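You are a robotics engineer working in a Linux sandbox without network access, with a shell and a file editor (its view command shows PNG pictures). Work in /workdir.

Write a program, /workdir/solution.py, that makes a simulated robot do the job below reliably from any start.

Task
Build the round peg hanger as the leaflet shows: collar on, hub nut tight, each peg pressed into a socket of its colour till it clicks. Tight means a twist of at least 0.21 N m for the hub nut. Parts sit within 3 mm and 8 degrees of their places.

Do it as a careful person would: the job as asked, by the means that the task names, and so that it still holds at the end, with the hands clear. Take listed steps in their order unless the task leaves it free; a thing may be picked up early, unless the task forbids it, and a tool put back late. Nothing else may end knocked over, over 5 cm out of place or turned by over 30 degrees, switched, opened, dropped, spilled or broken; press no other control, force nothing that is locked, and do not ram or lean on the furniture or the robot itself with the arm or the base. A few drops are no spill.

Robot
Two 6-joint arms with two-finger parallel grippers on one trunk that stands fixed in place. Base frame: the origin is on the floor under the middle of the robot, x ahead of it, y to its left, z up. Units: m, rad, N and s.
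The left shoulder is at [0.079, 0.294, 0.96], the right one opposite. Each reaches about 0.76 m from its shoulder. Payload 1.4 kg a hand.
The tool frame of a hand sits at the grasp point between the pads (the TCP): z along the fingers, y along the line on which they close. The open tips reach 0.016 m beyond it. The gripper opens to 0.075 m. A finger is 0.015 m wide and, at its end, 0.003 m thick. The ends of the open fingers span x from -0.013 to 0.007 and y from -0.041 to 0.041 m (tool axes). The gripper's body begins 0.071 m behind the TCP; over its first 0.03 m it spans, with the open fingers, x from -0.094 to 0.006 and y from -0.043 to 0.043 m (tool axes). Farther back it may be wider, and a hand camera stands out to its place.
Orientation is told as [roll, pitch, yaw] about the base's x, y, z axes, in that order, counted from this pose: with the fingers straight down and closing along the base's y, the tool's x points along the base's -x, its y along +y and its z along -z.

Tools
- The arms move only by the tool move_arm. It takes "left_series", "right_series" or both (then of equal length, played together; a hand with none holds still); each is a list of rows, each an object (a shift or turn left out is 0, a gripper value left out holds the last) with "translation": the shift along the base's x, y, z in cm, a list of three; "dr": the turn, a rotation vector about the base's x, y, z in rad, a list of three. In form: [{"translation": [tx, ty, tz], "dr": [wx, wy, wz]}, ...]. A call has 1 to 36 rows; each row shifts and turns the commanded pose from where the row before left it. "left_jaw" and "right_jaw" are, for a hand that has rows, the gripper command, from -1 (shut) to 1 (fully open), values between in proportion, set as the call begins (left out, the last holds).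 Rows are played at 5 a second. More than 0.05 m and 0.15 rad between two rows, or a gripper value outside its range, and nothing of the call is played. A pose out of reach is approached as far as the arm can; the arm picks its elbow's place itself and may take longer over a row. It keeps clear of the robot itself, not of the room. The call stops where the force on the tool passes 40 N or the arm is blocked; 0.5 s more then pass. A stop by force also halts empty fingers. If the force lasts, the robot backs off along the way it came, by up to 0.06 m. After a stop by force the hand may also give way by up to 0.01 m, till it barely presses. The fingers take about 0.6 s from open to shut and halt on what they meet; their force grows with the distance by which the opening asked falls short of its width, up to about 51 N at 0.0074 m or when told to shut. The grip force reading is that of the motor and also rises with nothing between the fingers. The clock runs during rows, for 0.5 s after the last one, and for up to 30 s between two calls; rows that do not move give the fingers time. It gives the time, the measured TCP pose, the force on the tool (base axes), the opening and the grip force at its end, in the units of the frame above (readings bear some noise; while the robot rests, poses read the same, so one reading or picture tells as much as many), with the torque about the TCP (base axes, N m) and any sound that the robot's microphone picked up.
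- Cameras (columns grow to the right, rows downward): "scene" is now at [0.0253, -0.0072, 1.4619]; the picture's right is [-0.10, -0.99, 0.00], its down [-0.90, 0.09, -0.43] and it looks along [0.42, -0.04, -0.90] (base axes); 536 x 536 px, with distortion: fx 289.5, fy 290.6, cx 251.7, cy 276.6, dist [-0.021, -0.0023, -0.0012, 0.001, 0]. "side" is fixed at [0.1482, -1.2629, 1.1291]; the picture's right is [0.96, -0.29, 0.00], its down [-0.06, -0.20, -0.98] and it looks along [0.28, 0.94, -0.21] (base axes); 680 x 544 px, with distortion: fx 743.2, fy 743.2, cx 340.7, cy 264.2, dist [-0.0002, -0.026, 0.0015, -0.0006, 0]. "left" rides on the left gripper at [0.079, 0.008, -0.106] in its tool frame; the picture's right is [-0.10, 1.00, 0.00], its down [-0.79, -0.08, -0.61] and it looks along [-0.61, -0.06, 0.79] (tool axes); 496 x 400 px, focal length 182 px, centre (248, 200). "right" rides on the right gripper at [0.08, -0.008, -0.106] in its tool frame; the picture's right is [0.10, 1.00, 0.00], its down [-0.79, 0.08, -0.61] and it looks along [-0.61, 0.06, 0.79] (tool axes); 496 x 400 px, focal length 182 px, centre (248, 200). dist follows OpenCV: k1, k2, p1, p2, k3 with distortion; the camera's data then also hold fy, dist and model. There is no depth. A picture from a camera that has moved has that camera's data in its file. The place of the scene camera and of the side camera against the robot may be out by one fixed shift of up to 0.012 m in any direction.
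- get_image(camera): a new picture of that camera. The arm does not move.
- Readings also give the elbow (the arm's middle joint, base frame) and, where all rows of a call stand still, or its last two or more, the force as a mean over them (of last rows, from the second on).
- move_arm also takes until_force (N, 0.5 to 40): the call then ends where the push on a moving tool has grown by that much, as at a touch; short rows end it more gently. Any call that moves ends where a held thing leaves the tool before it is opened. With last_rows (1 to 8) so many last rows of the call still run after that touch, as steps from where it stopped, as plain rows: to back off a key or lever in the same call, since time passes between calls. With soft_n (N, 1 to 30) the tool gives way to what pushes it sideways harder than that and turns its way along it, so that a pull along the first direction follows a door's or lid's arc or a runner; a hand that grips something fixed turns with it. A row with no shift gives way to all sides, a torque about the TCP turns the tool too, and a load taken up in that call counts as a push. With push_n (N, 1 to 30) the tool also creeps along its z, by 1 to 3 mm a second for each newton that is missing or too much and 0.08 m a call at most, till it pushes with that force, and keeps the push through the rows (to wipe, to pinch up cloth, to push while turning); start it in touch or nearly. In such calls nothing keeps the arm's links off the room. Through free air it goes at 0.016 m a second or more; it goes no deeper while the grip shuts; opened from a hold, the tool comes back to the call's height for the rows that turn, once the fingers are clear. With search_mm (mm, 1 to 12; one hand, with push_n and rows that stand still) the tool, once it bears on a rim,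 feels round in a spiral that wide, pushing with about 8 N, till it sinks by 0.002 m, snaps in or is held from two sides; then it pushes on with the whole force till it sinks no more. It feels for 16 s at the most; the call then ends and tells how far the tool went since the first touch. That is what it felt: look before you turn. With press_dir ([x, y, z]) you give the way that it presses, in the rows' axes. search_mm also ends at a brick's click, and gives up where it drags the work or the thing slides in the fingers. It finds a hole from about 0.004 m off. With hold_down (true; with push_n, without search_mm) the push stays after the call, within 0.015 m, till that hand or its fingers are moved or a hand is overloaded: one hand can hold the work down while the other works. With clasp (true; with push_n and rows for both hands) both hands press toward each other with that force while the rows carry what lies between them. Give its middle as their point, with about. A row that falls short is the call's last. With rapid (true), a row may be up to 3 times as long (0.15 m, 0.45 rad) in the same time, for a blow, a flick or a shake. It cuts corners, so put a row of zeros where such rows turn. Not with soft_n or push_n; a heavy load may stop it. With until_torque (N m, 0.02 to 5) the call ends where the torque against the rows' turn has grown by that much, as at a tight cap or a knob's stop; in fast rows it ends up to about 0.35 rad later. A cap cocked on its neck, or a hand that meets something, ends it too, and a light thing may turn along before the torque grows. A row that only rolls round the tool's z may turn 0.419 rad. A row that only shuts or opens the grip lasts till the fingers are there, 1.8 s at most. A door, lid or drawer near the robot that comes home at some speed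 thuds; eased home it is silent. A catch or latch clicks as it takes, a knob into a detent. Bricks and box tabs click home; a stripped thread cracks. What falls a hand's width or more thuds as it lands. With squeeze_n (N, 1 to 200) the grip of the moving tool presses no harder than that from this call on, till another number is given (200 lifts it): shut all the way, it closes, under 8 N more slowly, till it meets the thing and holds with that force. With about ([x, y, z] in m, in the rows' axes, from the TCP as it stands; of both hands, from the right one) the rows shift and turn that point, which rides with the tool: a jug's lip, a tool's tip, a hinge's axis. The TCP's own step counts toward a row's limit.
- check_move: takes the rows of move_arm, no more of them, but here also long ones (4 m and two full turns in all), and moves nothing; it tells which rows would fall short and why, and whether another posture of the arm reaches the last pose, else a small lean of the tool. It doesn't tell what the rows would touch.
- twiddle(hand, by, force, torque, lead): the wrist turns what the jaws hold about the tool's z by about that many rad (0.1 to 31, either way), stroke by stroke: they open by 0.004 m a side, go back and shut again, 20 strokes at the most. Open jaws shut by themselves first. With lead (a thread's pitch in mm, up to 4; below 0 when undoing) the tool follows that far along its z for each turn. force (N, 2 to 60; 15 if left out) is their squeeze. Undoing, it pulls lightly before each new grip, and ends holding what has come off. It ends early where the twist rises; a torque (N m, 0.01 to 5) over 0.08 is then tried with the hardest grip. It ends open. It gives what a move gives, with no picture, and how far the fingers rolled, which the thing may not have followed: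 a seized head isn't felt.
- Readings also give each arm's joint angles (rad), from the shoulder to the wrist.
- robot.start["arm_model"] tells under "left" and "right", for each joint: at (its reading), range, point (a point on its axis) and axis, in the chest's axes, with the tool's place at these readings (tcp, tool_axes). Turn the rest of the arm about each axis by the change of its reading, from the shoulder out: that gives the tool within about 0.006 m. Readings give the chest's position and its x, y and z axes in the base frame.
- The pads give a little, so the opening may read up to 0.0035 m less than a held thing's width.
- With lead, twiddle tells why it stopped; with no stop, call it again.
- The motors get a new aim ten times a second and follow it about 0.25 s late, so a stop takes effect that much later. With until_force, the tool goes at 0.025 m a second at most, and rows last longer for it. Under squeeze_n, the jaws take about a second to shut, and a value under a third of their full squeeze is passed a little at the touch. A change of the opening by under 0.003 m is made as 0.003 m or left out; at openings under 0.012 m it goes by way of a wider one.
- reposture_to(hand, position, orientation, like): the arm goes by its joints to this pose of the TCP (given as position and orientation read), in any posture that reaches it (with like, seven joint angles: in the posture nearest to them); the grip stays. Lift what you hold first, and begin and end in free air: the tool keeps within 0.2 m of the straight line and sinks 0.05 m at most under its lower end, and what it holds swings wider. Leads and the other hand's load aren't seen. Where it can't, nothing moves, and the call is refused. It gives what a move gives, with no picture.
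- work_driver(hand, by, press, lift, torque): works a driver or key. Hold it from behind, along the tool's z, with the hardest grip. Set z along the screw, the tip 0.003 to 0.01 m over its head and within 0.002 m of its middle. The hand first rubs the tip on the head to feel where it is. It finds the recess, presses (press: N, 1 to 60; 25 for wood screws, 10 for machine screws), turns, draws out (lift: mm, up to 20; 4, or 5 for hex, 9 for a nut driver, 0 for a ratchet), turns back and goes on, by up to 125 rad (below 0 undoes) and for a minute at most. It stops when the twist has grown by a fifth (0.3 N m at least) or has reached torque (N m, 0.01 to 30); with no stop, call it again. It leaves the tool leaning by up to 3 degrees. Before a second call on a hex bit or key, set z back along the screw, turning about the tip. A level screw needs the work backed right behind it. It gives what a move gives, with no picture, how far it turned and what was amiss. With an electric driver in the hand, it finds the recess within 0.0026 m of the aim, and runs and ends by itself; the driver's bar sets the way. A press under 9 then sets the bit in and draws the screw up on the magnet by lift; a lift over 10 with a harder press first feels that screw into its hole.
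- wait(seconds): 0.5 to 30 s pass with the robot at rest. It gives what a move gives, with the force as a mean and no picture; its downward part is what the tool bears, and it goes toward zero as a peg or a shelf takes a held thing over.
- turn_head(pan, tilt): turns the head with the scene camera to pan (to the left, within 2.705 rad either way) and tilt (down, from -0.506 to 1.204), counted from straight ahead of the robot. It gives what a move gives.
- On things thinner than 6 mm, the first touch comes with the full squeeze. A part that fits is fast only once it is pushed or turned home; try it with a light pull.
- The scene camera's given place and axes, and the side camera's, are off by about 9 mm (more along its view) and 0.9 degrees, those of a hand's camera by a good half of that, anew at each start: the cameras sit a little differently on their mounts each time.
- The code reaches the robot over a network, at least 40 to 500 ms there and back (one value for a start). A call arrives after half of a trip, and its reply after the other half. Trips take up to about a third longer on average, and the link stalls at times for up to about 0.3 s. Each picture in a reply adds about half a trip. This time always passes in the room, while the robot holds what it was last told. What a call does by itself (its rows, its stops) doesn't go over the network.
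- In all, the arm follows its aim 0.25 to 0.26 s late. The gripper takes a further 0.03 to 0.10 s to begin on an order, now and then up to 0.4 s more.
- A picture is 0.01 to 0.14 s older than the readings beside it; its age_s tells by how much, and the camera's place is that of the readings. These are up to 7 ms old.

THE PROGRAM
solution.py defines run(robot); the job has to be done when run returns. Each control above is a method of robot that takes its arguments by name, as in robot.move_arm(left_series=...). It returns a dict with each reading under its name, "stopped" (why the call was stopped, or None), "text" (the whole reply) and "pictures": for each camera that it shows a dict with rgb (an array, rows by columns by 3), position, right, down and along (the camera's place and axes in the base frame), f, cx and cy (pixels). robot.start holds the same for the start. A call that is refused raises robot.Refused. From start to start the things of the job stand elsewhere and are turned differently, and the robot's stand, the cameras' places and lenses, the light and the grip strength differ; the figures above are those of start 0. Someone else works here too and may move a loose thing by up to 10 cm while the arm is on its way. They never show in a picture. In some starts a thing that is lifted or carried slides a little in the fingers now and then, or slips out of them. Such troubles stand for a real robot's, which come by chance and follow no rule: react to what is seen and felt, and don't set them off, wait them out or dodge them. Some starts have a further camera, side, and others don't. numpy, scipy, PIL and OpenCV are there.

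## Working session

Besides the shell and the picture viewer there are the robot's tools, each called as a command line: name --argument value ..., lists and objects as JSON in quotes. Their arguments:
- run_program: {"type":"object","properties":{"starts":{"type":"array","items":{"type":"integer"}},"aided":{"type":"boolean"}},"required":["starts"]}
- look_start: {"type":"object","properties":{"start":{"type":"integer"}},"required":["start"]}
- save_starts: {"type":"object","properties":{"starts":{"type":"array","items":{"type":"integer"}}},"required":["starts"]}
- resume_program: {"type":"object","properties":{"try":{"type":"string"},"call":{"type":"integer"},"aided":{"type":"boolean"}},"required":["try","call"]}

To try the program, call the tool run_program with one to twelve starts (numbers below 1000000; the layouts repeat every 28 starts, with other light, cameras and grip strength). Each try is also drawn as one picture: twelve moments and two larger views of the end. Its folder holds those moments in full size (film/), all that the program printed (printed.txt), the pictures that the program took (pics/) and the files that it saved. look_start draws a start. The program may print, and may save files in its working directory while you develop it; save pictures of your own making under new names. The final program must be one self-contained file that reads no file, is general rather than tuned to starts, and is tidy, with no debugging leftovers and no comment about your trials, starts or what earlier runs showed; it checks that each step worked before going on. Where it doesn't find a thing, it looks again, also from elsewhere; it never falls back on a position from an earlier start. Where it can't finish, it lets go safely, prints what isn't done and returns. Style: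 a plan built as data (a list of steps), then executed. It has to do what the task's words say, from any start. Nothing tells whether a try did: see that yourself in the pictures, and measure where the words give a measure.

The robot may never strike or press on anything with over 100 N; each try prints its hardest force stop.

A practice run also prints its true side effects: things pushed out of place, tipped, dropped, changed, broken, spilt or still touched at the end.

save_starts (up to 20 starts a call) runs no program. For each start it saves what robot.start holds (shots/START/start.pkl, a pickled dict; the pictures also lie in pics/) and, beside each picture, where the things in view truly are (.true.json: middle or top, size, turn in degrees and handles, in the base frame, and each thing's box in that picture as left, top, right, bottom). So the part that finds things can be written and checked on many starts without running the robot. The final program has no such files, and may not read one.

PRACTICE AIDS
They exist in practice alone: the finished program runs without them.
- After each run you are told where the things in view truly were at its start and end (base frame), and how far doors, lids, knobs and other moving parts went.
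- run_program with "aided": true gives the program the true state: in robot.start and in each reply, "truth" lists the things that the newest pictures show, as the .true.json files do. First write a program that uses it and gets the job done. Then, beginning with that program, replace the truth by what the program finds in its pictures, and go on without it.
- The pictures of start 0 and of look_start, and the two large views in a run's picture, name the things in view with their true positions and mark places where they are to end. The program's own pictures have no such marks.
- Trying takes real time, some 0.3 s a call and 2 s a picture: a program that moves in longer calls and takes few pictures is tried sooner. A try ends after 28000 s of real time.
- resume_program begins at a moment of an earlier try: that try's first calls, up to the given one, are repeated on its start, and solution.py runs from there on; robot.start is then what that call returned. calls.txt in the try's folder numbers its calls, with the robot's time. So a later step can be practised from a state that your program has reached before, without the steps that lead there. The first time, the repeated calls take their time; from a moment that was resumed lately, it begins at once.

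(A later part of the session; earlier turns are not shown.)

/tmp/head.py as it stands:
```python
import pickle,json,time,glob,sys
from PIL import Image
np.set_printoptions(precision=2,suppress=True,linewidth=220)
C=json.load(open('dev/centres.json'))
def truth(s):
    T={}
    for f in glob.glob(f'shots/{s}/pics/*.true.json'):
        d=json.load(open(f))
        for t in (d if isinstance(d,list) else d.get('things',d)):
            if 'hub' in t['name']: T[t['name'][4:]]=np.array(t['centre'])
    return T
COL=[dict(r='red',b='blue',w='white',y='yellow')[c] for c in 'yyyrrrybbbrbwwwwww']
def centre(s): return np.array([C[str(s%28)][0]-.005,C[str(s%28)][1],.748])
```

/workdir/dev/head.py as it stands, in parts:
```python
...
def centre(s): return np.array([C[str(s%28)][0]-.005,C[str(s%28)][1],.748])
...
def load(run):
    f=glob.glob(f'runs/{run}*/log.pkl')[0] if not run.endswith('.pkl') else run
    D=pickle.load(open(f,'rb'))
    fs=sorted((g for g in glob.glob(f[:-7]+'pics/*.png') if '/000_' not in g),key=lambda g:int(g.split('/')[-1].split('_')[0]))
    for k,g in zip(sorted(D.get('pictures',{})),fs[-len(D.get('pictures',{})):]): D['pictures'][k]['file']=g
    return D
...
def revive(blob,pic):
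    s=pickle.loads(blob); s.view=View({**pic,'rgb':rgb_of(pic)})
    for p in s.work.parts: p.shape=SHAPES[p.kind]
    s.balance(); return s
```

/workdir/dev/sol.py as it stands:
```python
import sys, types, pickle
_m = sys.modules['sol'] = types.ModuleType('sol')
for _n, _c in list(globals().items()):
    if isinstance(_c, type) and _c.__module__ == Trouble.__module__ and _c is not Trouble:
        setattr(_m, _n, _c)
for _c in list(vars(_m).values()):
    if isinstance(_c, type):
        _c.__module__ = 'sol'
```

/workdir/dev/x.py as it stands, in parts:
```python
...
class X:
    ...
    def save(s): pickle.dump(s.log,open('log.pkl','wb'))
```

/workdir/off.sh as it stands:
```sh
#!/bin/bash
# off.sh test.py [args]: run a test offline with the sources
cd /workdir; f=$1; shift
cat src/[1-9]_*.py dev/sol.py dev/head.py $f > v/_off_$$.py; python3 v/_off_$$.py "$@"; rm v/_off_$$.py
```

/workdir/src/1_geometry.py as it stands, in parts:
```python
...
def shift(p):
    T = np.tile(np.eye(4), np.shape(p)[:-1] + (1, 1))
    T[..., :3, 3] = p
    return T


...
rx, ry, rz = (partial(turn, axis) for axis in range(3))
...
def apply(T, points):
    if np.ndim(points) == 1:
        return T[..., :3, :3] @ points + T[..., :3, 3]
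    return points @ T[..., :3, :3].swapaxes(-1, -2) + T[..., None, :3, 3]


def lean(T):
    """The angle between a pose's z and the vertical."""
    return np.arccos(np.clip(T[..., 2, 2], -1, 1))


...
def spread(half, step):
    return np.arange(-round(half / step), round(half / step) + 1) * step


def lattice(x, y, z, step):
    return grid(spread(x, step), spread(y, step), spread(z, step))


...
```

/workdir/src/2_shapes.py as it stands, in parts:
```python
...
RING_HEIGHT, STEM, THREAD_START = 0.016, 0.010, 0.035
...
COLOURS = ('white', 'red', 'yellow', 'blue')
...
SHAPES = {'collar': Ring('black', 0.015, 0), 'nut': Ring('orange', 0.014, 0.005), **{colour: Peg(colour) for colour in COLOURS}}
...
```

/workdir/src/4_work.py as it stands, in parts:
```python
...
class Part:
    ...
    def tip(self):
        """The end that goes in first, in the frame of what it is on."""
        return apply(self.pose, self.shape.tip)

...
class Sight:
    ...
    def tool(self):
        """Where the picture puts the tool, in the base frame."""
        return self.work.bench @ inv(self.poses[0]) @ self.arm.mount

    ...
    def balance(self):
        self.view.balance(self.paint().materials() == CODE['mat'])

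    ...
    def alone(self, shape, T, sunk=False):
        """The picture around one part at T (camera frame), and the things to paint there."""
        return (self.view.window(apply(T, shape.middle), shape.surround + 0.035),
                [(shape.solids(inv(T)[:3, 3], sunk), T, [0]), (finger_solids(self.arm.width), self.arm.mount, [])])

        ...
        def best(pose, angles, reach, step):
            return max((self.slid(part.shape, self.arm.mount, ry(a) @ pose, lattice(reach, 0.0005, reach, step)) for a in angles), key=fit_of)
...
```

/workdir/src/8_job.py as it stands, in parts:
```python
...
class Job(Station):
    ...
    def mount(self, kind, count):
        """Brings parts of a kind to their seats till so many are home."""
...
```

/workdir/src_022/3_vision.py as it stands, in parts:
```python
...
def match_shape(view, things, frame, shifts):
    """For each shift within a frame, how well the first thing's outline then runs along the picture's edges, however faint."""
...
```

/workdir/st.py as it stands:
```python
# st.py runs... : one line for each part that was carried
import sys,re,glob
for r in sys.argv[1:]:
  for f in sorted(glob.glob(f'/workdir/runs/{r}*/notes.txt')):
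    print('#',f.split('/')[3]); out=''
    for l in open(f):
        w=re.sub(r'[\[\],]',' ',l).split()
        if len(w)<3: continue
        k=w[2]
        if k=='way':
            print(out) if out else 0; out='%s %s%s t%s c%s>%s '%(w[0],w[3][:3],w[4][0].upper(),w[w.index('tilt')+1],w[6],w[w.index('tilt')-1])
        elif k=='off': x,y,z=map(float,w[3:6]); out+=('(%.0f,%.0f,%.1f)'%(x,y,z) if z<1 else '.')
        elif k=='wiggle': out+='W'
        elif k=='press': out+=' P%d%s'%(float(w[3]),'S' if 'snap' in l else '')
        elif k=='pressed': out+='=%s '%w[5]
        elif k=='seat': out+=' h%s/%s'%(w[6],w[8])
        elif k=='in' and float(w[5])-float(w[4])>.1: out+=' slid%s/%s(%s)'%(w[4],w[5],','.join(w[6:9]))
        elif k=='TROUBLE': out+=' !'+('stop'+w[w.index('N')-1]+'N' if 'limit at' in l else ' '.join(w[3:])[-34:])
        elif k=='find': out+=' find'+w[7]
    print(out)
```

View /workdir/v/a.png

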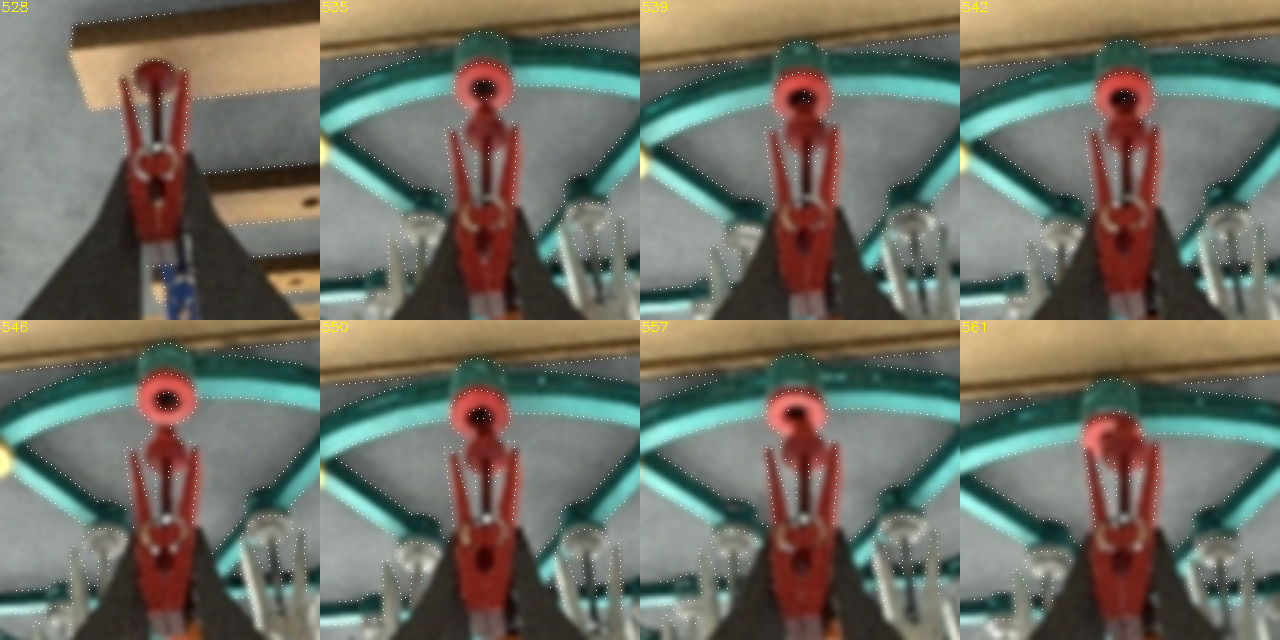

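```bash
cd /workdir && cat > v/t3.py <<'E'
# t3.py run a b: true tip/axis of the held part against belief and the true seat
D=load(sys.argv[1]); L=int(sys.argv[1].split('start')[1]); last={n:b for c,n,b in D['sights'] if n is not None}
for n,b in last.items():
    if not int(sys.argv[2])<=n<=int(sys.argv[3]) or n not in D['truth']: continue
    s=pickle.loads(b); part=[p for p in s.work.parts if p.on is s.arm and s.arm is not None]
    if not part: continue
    p=part[0]; sh=SHAPES[p.kind]; T=shift(centre(L))@inv(s.poses[0])@s.arm.mount@p.pose
    mid=apply(T,[0,0,(sh.top-STEM)/2 if isinstance(sh,Peg) else .008]); t=min(D['truth'][n],key=lambda t:norm(np.array(t['centre'])-mid)); e=(np.array(t['centre'])-mid)*1000
    hub=[x for x in D['truth'][n] if 'collar' in x['name']]; he=(np.array(hub[0]['centre'])-apply(shift(centre(L))@s.poses[1],[0,0,.02]))*1000 if hub else ''
    print(n,'true-belief',e,'tilt %.1f/%.1f'%(t['tilt'],np.degrees(lean(T))),'hub',he,{k:v for k,v in t.items() if k not in('name','centre','tilt','box','size')})
E
./off.sh v/t3.py 025_start172 528 570 | cut -c1-150; ./off.sh v/tr.py 2.5 025 | cut -c1-170
```

```text
531 true-belief [ 0.74  2.1  -0.32] tilt 2.0/0.8 hub [ 0.24  0.28 -0.  ] {'yaw': -90.0, 'foot_top_z': [0.862, 0.932]}
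533 true-belief [0.75 2.37 0.29] tilt 2.0/0.2 hub [ 0.42  0.2  -0.  ] {'yaw': -90.0, 'foot_top_z': [0.776, 0.847]}
535 true-belief [ 0.37  2.03 -0.35] tilt 3.0/0.2 hub [ 0.57  0.3  -0.  ] {'yaw': -90.0, 'foot_top_z': [0.767, 0.838]}
537 true-belief [ 0.82  1.96 -0.31] tilt 3.0/0.1 hub [ 0.45  0.23 -0.  ] {'yaw': -92.0, 'foot_top_z': [0.767, 0.837]}
539 true-belief [ 0.81  1.56 -0.03] tilt 2.0/0.3 hub [ 0.42  0.17 -0.  ] {'yaw': -91.0, 'foot_top_z': [0.764, 0.834]}
542 true-belief [0.27 1.62 0.21] tilt 4.0/0.9 hub [ 0.59  0.22 -0.  ] {'yaw': -90.0, 'foot_top_z': [0.763, 0.834]}
544 true-belief [0.38 2.34 0.01] tilt 3.0/0.9 hub [ 0.52  0.28 -0.  ] {'yaw': -90.0, 'foot_top_z': [0.771, 0.841]}
546 true-belief [ 0.97  1.97 -0.48] tilt 4.0/0.5 hub [ 0.5   0.46 -0.  ] {'yaw': -90.0, 'foot_top_z': [0.77, 0.841]}
548 true-belief [0.37 2.13 0.11] tilt 4.0/0.3 hub [ 0.54  0.29 -0.  ] {'yaw': -90.0, 'foot_top_z': [0.764, 0.834]}
550 true-belief [ 0.39  1.47 -0.06] tilt 5.0/0.5 hub [ 0.56  0.3  -0.  ] {'yaw': -90.0, 'foot_top_z': [0.763, 0.835]}
553 true-belief [0.86 1.77 0.11] tilt 6.0/0.9 hub [ 0.58  0.2  -0.  ] {'yaw': -91.0, 'foot_top_z': [0.763, 0.834]}
555 true-belief [1.28 1.61 0.08] tilt 5.0/0.7 hub [ 0.43  0.26 -0.  ] {'yaw': -90.0, 'foot_top_z': [0.771, 0.843]}
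557 true-belief [-11.16   1.35   6.67] tilt 11.0/0.7 hub [ 0.54  0.15 -0.  ] {'yaw': -90.0, 'foot_top_z': [0.771, 0.842]}
559 true-belief [-10.84   1.77   6.88] tilt 11.0/0.9 hub [ 0.53  0.02 -0.  ] {'yaw': -89.0, 'foot_top_z': [0.773, 0.845]}
561 true-belief [-10.76   1.9    6.6 ] tilt 11.0/1.4 hub [ 0.51  0.11 -0.  ] {'yaw': -89.0, 'foot_top_z': [0.764, 0.835]}
564 true-belief [-10.95   1.77   7.21] tilt 12.0/1.1 hub [ 0.56  0.12 -0.  ] {'yaw': -91.0, 'foot_top_z': [0.763, 0.834]}
567 true-belief [-11.45   1.54   6.29] tilt 13.0/0.2 hub [ 0.52  0.06 -0.  ] {'yaw': -90.0, 'foot_top_z': [0.763, 0.834]}
# runs/025_start168
596 yel (-1 3 2|0/0) (0 0 3|0/0) (0 0 3|0/0) (1 0 3|0/0) (1 -0 3|0/0)
# runs/025_start172
60 nut (-2 -2 1|1/1) (-2 -2 1|1/0) (-1 -2 1|1/0) (-2 -1 1|1/1) (-1 -2 1|0/0)
531 red (1 2 -0|2/1) (1 2 0|2/0) (0 2 -0|3/0) (1 2 -0|3/0) (0 2 0|4/1)
# runs/025_start175
610 yel (1 -0 0|1/1) (-1 -3 1|0/1) (-1 -3 1|0/0) (-1 -3 1|0/0) (-1 -3 -0|1/1)
# runs/025_start191
497 red (-3 -1 -1|0/1) (-1 1 -5|1/1) (-1 1 -4|1/0) (-1 -0 -4|1/1) (-1 0 -4|1/0)
804 blu (-3 -2 1|0/1) (-3 -2 1|0/0) (0 -1 -0|0/0) (0 -1 -0|0/0)
# runs/025_start205
594 yel (0 1 0|0/1) (-3 2 0|1/1) (-3 1 -0|1/0) (-2 1 -1|0/1)
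670 blu (-1 3 -0|1/1) (-3 2 0|1/0) (-2 3 1|1/0) (-2 3 2|2/1) (-2 3 2|2/1)
702 blu (-0 1 -0|1/0) (-3 -0 2|1/1) (-3 -1 1|1/0) (-2 -1 1|1/0)
# runs/025_start210
# runs/025_start216
495 red (-0 1 1|1/1) (-2 -0 1|0/0) (-3 4 2|1/1) (-3 4 1|1/1) (-3 5 2|1/1)
613 yel (-2 1 1|0/1) (-3 2 1|0/0) (-3 2 0|0/0) (-3 1 1|1/0) (-3 1 1|1/1)
729 blu (-2 -0 1|0/1) (-3 -2 -0|1/0) (-3 -3 0|0/0) (-3 -3 1|0/0)
# runs/025_start221
59 nut (0 1 -2|80/90) (-0 1 -1|80/90) (-0 0 0|2/1) (1 -0 -0|2/1) (1 -1 -1|1/1)
428 red (-0 0 2|1/1) (0 1 3|1/1) (0 0 3|1/1) (0 0 3|1/1) (0 0 3|1/0)
# runs/025_start385
# runs/025_start413
96 nut (1 3 -3|91/89) (-0 3 -3|92/90) (-1 1 -1|4/1) (0 -0 -1|3/0) (-1 -0 -1|3/1)
137 median [0.02 0.13 0.1  1.   0.44] mad [0.51 0.94 0.48 0.   0.34]
```

```bash
cd /workdir && python3 st.py 022 025 > v/all.txt; grep -c "P[0-9]*S" v/all.txt; grep -v "^[0-9]* \(col\|nut\)" v/all.txt | grep "^#\|=[89]\.\|=1[0-9]\.\|!\|W" | grep -v "^ find" | sed 's/([-0-9]*,[-0-9]*,[-0-9.]*)=/=/g' | cut -c1-250
```

```text
297
# 022_start140
257 whiR t40 c0.2>14 ..(1,1,-0.2) P14=8.7  P20S h1.2/0.53
384 redR t45 c1.0>2  slid0.42/0.53(-3.2,-9.6,320.)(-2,-3,-0.0)(-2,-1,0.2)(-2,-1,0.2).. P14=9.8  slid0.33/0.44(-8.5,2.7,-80.)..(1,-0,-0.5)W(-0,-1,-0.1) P14=2.5  P20=2.4  P26S h-0.8/0.39
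541 yelR t25 c0.0>12 ..(2,-0,0.1) P20=8.6  P26S h0.8/0.75
# 022_start142
# 022_start144
614 yelR t70 c13.3>None (3,-4,-0.5)..(1,1,-0.6)W(-1,-1,-10.5) P3=-0.3 
747 bluR t45 c7.3>13 ..(4,2,0.7)(2,1,0.7).(3,2,0.7).(1,1,0.8)(2,2,0.7)W. P14S h0.8/0.65
# 022_start147
234 whiR t20 c0.3>19 ..(1,1,-0.2) P14=8.4  P20S h0.4/0.69
491 yelR t30 c1.0>3 ...(1,1,-0.4) P14=8.5  P20S h-0.4/0.71
# 022_start149
255 whiR t30 c0.4>19 ......(-3,-2,0.4)..(-2,-1,-0.2)(-1,-1,0.6).(-2,-1,-0.4)W(-1,0,-1.2) P14=3.9  P20S h0.8/0.54
361 whiR t20 c0.3>18 ..(-0,-0,-1.0) P14=8.  P20=8.  P26S h0.8/0.65
696 bluL t25 c0.3>4 (-1,0,0.5)..(-1,0,0.7)(1,-0,-0.5) P14=8.4  P20S h0.8/0.68
# 022_start154
487 yelR t20 c0.3>3 ..(2,1,0.5)(2,1,0.5)(2,1,0.4)(2,1,0.4)(2,1,0.4) P14=8.6  P20S h0.4/0.66
635 bluL t20 c0.3>4 ..(1,-1,-0.7) P14=8.4  P20=8.1  P26S h1.2/0.73
# 022_start160
556 bluR t40 c3.1>13 ......(2,0,0.6) P14=10.4 ......(0,0,-1.2) P14S h0.8/0.81
# 022_start161
# 022_start165
# 022_start166
460 redR t50 c0.8>11 ...(1,0,-1.2) P14=8.1  P20=8.1  P26S h0.8/0.76
494 redL t15 c0.3>8 ..(1,-1,-0.9) P20=8.1  P26S h3.6/0.73
# 025_start168
248 whiR t40 c0.2>14 ..(1,0,-1.1) P14=8.6  P20S h3.2/0.66
385 redR t45 c0.9>2 ...(-1,-1,-1.0) P14=8.4  P20S h1.6/0.81
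416 redR t65 c1.0>11 .(0,0,-0.8) P14=8.7  P20=8.3  P26S h1.6/0.82
# 025_start172
520 redL t20 c0.0>8 ..(1,-1,0.5) P14=10.3  slid0.61/0.74(-8.3,8.2,70.).(1,-0,0.4)W(2,-0,0.6) P14=10.4  slid0.54/0.78(-10.8,11.6,65.)(0,1,0.8).(-2,3,-6.1) P14=3.3  P20=3.2  !stop46N h5.6/0.18 h1.2/0.31 find0.52 find0.45 find0.36 find0.44 find0.45 find
612 redL t45 c48.8>None  !red part is no longer where it was h10.4/0.14 find0.49 find0.35 find0.44 find0.49 find0.43 find0.17 find0.30 find0.32 find0.60 find0.42 !can bring the red part to its seat !can bring the red part to its seat !can bring the r
# 025_start175
# 025_start191
426 redR t60 c0.9>11 .(-2,-1,0.1).(1,-0,-0.7) P14=8.4  P20=8.2  P26S h2.0/0.77
459 redL t30 c0.4>5 .(-0,-0,-0.7) P20=8.  P26S h1.2/0.76
568 yelR t25 c0.0>12 ......(-4,-0,0.2)......(-2,-0,0.1)(-2,-1,0.0)....(-3,-0,0.1)W(-1,-1,-0.5) P14S h0.4/0.68
# 025_start205
250 whiL t30 c0.4>14 ..(1,-1,-0.6) P14=8.5  P20S h0.8/0.55
379 redL t45 c0.5>2 ..(1,-0,-0.2) P14=9.6 ..(0,-0,0.1)W(-1,-2,0.1) P14S h-0.8/0.47
# 025_start210
441 redR t20 c1.3>11 ..(0,1,-0.6) P14=9.  P20=8.4  P26S h0.8/0.79
# 025_start216
383 redL t40 c0.5>2 ..(-0,-0,-0.5) P14=8.7  P20S h0.4/0.59
# 025_start221
518 yelR t20 c0.0>12 ..(0,0,-1.3) P14=8.2  P20S h1.2/0.71
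# 025_start385
# 025_start413
389 redR t25 c0.0>2 ...(0,0,-0.8) P14=8.5  P20S h1.6/0.76
```

```bash
cd /workdir && cat > v/i1.py <<'E'
# in-hand pitch/roll fit against the offsets seen once the tip was wedged in the mouth
import re
def note(*a): pass
cases=[]
for d in sorted(glob.glob('runs/02[25]_start*')):
    D=load(d+'/log.pkl'); last={n:b for c,n,b in D['sights'] if n is not None}; hands=[]; offs=[]; first=True
    for l in D['lines']:
        w=re.sub(r'[\[\],]',' ',l).split()
        if len(w)<3: continue
        if w[2]=='way': hands=[]; offs=[]; kind=w[3]; first=True; how=None
        if w[2]=='in': hands.append(int(w[0]))
        if w[2]=='off': offs.append(int(w[0]))
        if w[2]=='pressed' and kind in COLOURS and first:
            first=False; h=float(w[5])
            cases.append(dict(run=d[-3:],kind=kind,h=h,off=np.array(w[3:5],float),pics=[(last[n],D['pictures'][n]) for n in (hands[-1],offs[-2],offs[-1])]))
    del D
pickle.dump(cases,open('v/cases.pkl','wb')); print(len(cases))
E
./off.sh v/i1.py; cat > v/i2.py <<'E'
def note(*a): pass
cases=pickle.load(open('v/cases.pkl','rb'))
def tipfit(s):
    p=[p for p in s.work.parts if p.on is s.arm][0]; best=[]
    for a in spread(.12,.015):
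        for r in spread(.075,.015):
            T=ry(a)@rx(r)@p.pose; best.append((match_shape(*s.alone(p.shape,s.arm.mount@T),s.arm.mount,lattice(0,.001,0,.0005)),a,r,T))
    f,a,r,T=max(best,key=lambda b:b[0].max()); T=shift(lattice(0,.001,0,.0005)[f.argmax()])@T
    same=[b for b in best if abs(b[1])+abs(b[2])<1e-6][0][0][2]
    return s.tool()[:2,:3]@(apply(T,p.shape.tip)-p.tip())*1000,same,f.max()
E=[]
for c in cases:
    out=[]
    for b,pic in c['pics']:
        s=revive(b,pic); s.balance(); out.append(tipfit(s))
    print(c['run'],c['kind'][:3],'h %.1f'%c['h'],'true err',-c['off'],*['| %s %.2f>%.2f'%(np.round(e,1),a,b) for e,a,b in out])
    if c['h']<9.1: E.append(np.r_[-c['off'],np.ravel([o[0]+c['off'] for o in out])])
print('rms',np.sqrt((np.array(E)**2).mean(0)))
E
./off.sh v/i2.py | cut -c1-150 | sed 's/  */ /g'
```

```text
48
140 whi h 8.7 true err [-1.1 0. ] | [1. 1.] 0.22>0.43 | [3.1 0.9] 0.18>0.49 | [3.1 0.9] 0.19>0.47
140 red h 9.8 true err [-10.5 -0.6] | [3.6 2.8] 0.38>0.78 | [3.7 2.7] 0.27>0.73 | [0.2 2.9] 0.31>0.71
140 yel h 3.7 true err [-5.9 1.1] | [1. 0.2] 0.59>0.69 | [4.1 0.1] 0.65>0.71 | [-3. 1.4] 0.39>0.65
140 yel h 8.6 true err [0. 0.3] | [1.7 0.4] 0.77>0.81 | [1.6 0.5] 0.73>0.79 | [ 0.8 -0. ] 0.72>0.75
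140 blu h 2.5 true err [0.2 0.7] | [0.8 0.3] 0.71>0.82 | [0.8 0.3] 0.73>0.81 | [3.3 0.3] 0.59>0.71
142 whi h 7.9 true err [-0.5 0.1] | [ 1. -0.1] 0.47>0.50 | [ 2. -0.6] 0.44>0.51 | [ 1. -0.1] 0.43>0.49
142 whi h 7.5 true err [ 0.3 -0.1] | [ 3.1 -0.2] 0.36>0.49 | [ 6.2 -1.3] 0.31>0.45 | [ 2. -1.1] 0.31>0.45
142 yel h -1.0 true err [-0.2 0.3] | [-1. -5.7] 0.65>0.85 | [-1.4 -5.7] 0.52>0.78 | [-1. -1.6] 0.44>0.60
144 red h 6.7 true err [-4.5 4.1] | [ 0.8 -0.1] 0.81>0.85 | [ 1.6 -0.1] 0.82>0.86 | [ 1.6 -0.1] 0.82>0.87
144 yel h -0.3 true err [ 1.3 -0.7] | [3.9 0. ] 0.76>0.80 | [5.8 0. ] 0.61>0.70 | [-0. -0.1] 0.66>0.71
147 whi h 8.4 true err [-0.7 -0.9] | [ 2.1 -0. ] 0.69>0.73 | [3.1 0. ] 0.65>0.72 | [ 2.1 -1. ] 0.67>0.70
147 yel h 8.5 true err [-0.3 -0.8] | [0.8 0.2] 0.75>0.78 | [ 3.3 -0. ] 0.64>0.71 | [0.8 0.2] 0.70>0.71
149 whi h 3.9 true err [ 0.5 -1.1] | [ 1. -0.9] 0.43>0.56 | [ 4. -1.] 0.44>0.57 | [ 3. -0.6] 0.40>0.58
149 whi h 8.0 true err [0.3 0.9] | [2.1 1.4] 0.27>0.50 | [2.1 1.9] 0.23>0.49 | [-0.9 3.5] 0.22>0.48
149 yel h 0.9 true err [0.9 0.9] | [3.4 0.6] 0.76>0.80 | [5.9 0.7] 0.63>0.70 | [4.2 0.8] 0.53>0.61
149 blu h 8.4 true err [-0.6 -0.2] | [ 0.8 -1. ] 0.53>0.75 | [ 0.8 -1. ] 0.50>0.71 | [ 0.8 -1. ] 0.46>0.70
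154 yel h 8.6 true err [ 0.1 -0.3] | [-0. 0.2] 0.53>0.60 | [-0. 0.2] 0.45>0.54 | [-0. 0.2] 0.49>0.56
154 blu h 8.4 true err [-0.5 0.7] | [0.8 0.3] 0.71>0.74 | [1.7 0.6] 0.67>0.68 | [0. 0.] 0.68>0.68
160 whi h 4.4 true err [ 0.5 -0.6] | [ 2.1 -1. ] 0.37>0.53 | [ 4.1 -1. ] 0.37>0.56 | [ 4.1 -1. ] 0.31>0.55
160 red h 4.0 true err [1.3 0. ] | [3.3 0.2] 0.73>0.79 | [1.7 0.2] 0.73>0.78 | [ 3.3 -0.2] 0.65>0.71
160 yel h 7.7 true err [-1. -0.3] | [ 1.7 -1. ] 0.63>0.78 | [ 0.9 -1. ] 0.56>0.71 | [ 0.9 -1. ] 0.62>0.73
160 blu h 10.4 true err [-5.1 -2.7] | [ 4.3 -0.1] 0.76>0.87 | [ 2.6 -0.2] 0.68>0.82 | [ 2.6 -0.1] 0.60>0.70
160 blu h 2.0 true err [-0.7 0.2] | [ 1.7 -0.2] 0.76>0.78 | [ 1.7 -0.1] 0.67>0.72 | [1.7 0.6] 0.54>0.59
166 red h 8.1 true err [-2.1 -0.3] | [2.4 1.3] 0.61>0.78 | [2.4 1.2] 0.58>0.75 | [2.4 1.3] 0.57>0.74
166 red h 8.1 true err [-0.9 0.1] | [ 1.8 -1. ] 0.54>0.71 | [-0.8 -1. ] 0.47>0.67 | [-0.8 -1. ] 0.42>0.66
168 whi h 3.1 true err [-0.1 -0.2] | [ 1. -0.5] 0.58>0.64 | [ 1. -0.4] 0.57>0.64 | [ 2. -0.2] 0.57>0.60
168 whi h 8.6 true err [-1. -0.1] | [1. 0.1] 0.46>0.58 | [3. 0.7] 0.41>0.60 | [1. 0.4] 0.41>0.57
168 whi h 1.9 true err [0.1 0.6] | [2.1 0.3] 0.51>0.65 | [1.1 0.8] 0.50>0.65 | [2.2 0.8] 0.48>0.62
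168 red h 8.4 true err [0.4 0.8] | [2.6 0.8] 0.65>0.84 | [2.6 0.7] 0.56>0.81 | [2.6 0.7] 0.55>0.84
168 red h 8.7 true err [-2.8 -0.1] | [-1.7 -0.1] 0.84>0.85 | [-2.5 0.4] 0.82>0.86 | [ 5.8 -0.5] 0.80>0.83
168 yel h 7.7 true err [-0.6 0.4] | [2.6 0.2] 0.40>0.44 | [0.1 0.4] 0.55>0.58 | [2.7 0.8] 0.62>0.76
172 whi h 2.1 true err [-1.8 -0.9] | [3. 0.5] 0.36>0.46 | [4. 0.5] 0.35>0.49 | [ 2. -1.] 0.24>0.47
172 red h 10.3 true err [-1.8 1.3] | [2.6 1.5] 0.44>0.73 | [3.5 1.8] 0.37>0.73 | [3.5 1.8] 0.32>0.70
191 whi h 7.8 true err [-1.6 -0.1] | [ 3.1 -0.8] 0.44>0.50 | [ 2.1 -0.4] 0.49>0.58 | [ 2. -0.4] 0.57>0.60
191 whi h 4.1 true err [ 0.1 -0.6] | [ 4.1 -0.2] 0.38>0.49 | [ 3.1 -0.6] 0.39>0.43 | [ 4.1 -0.6] 0.39>0.45
191 whi h 1.8 true err [-0.3 0.6] | [2.1 0.9] 0.34>0.56 | [2. 0.5] 0.35>0.53 | [2. 0.5] 0.34>0.54
191 red h 8.4 true err [-2.3 0.5] | [0.8 0.1] 0.81>0.84 | [1.6 0.5] 0.79>0.83 | [-1.6 0.1] 0.76>0.80
191 red h 8.0 true err [ 0.2 -0.5] | [ 1.7 -0.5] 0.70>0.77 | [ 0.8 -0. ] 0.72>0.75 | [ 1.7 -1.3] 0.70>0.78
191 yel h 4.0 true err [-0.2 -0.4] | [ 1.7 -0.8] 0.56>0.67 | [0.9 0.6] 0.56>0.61 | [0.9 0.6] 0.52>0.54
205 whi h 8.5 true err [-0.7 0.3] | [1. 0.2] 0.52>0.58 | [ 1. -0.1] 0.51>0.59 | [ 0.9 -0.5] 0.55>0.59
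205 red h 9.6 true err [-1.4 0.4] | [0.9 0.6] 0.73>0.80 | [ 1.6 -0.4] 0.76>0.77 | [ 1.6 -0.4] 0.73>0.76
210 red h 9.0 true err [-0.3 -0.7] | [0.2 0. ] 0.73>0.74 | [1.8 0. ] 0.62>0.73 | [1.8 0. ] 0.63>0.74
216 red h 8.7 true err [-0.4 -0.2] | [-0. -0.3] 0.64>0.75 | [ 0.8 -0.4] 0.61>0.75 | [ 0.8 -0.4] 0.59>0.77
216 red h 2.8 true err [0.3 0.4] | [3.5 0.2] 0.56>0.76 | [2.6 0.6] 0.50>0.65 | [3.5 0.6] 0.47>0.65
216 yel h 3.1 true err [-0.5 0.3] | [-1.2 -4.8] 0.58>0.78 | [-1.7 -4.8] 0.48>0.82 | [-1.2 -6.5] 0.30>0.70
216 yel h 3.9 true err [-0.5 -0.5] | [ 4.8 -0.2] 0.54>0.74 | [ 4. -0.7] 0.56>0.71 | [ 4. -1.1] 0.42>0.63
221 yel h 8.2 true err [-0.4 -0.5] | [ 1.6 -1. ] 0.54>0.78 | [ 0.8 -1.9] 0.43>0.61 | [ 0.8 -1.9] 0.48>0.65
413 red h 8.5 true err [-0.1 -0.1] | [-0. 0.2] 0.66>0.74 | [-0. 0.2] 0.75>0.81 | [-0. 0.2] 0.74>0.81
rms [1.44 0.82 2.71 1.47 3.3 1.5 2.83 1.43]
```

```bash
cd /workdir && cat > v/i3.py <<'E'
import re
def note(*a): pass
R=[]
for d in sorted(glob.glob('runs/025_start*'))+sorted(glob.glob('runs/022_start14*')):
    D=load(d+'/log.pkl'); L=int(d.split('start')[1]); last={n:b for c,n,b in D['sights'] if n is not None}; new=False
    for l in D['lines']:
        w=l.split()
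        if len(w)<3: continue
        if w[2]=='way': new=w[3] in COLOURS
        if w[2]=='in' and new:
            new=False; n=int(w[0]); s=revive(last[n],D['pictures'][n]); s.balance(); p=[p for p in s.work.parts if p.on is s.arm][0]
            B=shift(centre(L))@inv(s.poses[0])@s.arm.mount; mid=apply(B@p.pose,[0,0,(p.shape.top-STEM)/2]); t=min(D['truth'][n],key=lambda t:norm(np.array(t['centre'])-mid)); e=np.array(t['centre'])-mid
            hub=[x for x in D['truth'][n] if 'collar' in x['name']]
            if norm(e)>.01 or not hub: continue
            e-=np.array(hub[0]['centre'])-apply(shift(centre(L))@s.poses[1],[0,0,.02])
            sh=lattice(0,.004,0,.00025); F=np.array([match_shape(*s.alone(p.shape,s.arm.mount@ry(a)@p.pose),s.arm.mount,sh) for a in spread(.075,.015)]); i,j=np.unravel_index(F.argmax(),F.shape)
            R.append((int(d[-3:]),n,p.kind=='white',*(B[:3,:3].T@e*1000),sh[j,1]*1000,spread(.075,.015)[i]*57,F.max(),F[:,16].max(),t['tilt']))
    del D
R=np.array(R); np.save('v/i3.npy',R); print(len(R))
for nm,S in (('white',R[R[:,2]==1]),('col',R[R[:,2]==0])):
    print(nm,'std ey',S[:,4].std(),'std dy',S[:,6].std(),'corr',np.corrcoef(S[:,4],S[:,6])[0,1],'slope',np.polyfit(S[:,6],S[:,4],1),'std diff',(S[:,4]-S[:,6]).std(),'| ex',S[:,3].mean(),S[:,3].std(),'pitch',S[:,7].mean(),S[:,7].std(),np.corrcoef(S[:,3],S[:,7])[0,1])
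for r in R[np.maximum(abs(R[:,4]),abs(R[:,6]))>1.6]: print(r)
E
./off.sh v/i3.py | sed 's/  */ /g' | cut -c1-230
```

```text
190
white std ey 0.7696798086894183 std dy 0.712945170631326 corr 0.7760490148289907 slope [0.84 0.25] std diff 0.49899932219057846 | ex -0.1994867275868484 0.48661232704576396 pitch -1.6794642857142856 0.7398218164889849 0.1343246749
col std ey 0.849744827342799 std dy 0.6305310812675649 corr 0.7197172804221331 slope [ 0.97 -0.01] std diff 0.5902544513093221 | ex -0.18251380903244857 0.6454858524182266 pitch -1.192777777777778 1.3580615497242774 0.179237863159
[172. 533. 0. -0.38 2.18 -0.16 1.25 -1.71 0.72 0.57 2. ]
[175. 612. 0. 1.29 -1.74 -0.62 -1.25 4.27 0.36 0.27 0. ]
[210. 406. 0. 0.11 1.94 -0.05 1. 0.85 0.77 0.59 2. ]
[210. 488. 0. -1.35 0.48 0.26 2. 3.42 0.2 0.19 1. ]
[413. 304. 1. 0.67 1.85 -0.67 1.25 -1.71 0.38 0.3 1. ]
[140. 398. 0. -0.49 2.67 0.09 2.5 -3.42 0.86 0.39 3. ]
[142. 441. 0. -0.66 1.8 0.12 0.5 -0.85 0.76 0.73 3. ]
[144. 576. 0. -0.16 1.63 -0.55 1. -1.71 0.84 0.62 1. ]
[147. 453. 0. -0.48 -1.7 -0.64 -0.25 -1.71 0.78 0.76 1. ]
[147. 535. 0. 0.42 -1.73 -0.14 0. -1.71 0.75 0.75 1. ]
[147. 648. 0. 0.77 -1.95 -0.27 -1. -0.85 0.78 0.68 0. ]
[149. 430. 1. 0.29 -1.74 -0.25 -1.75 -1.71 0.51 0.22 2. ]
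```

```bash
cd /workdir && ls && wc -l src/*.py
```

```text
__pycache__
build.sh
dev
mont.py
n.sh
off.sh
pics
runs
shots
solution.py
src
src_021
src_022
st.py
start0
v
  159 src/1_geometry.py
  166 src/2_shapes.py
  288 src/3_vision.py
  279 src/4_work.py
  194 src/5_arm.py
  101 src/6_plan.py
  176 src/7_job.py
  421 src/8_job.py
   35 src/9_run.py
   77 src/debug.py
 1896 total
```

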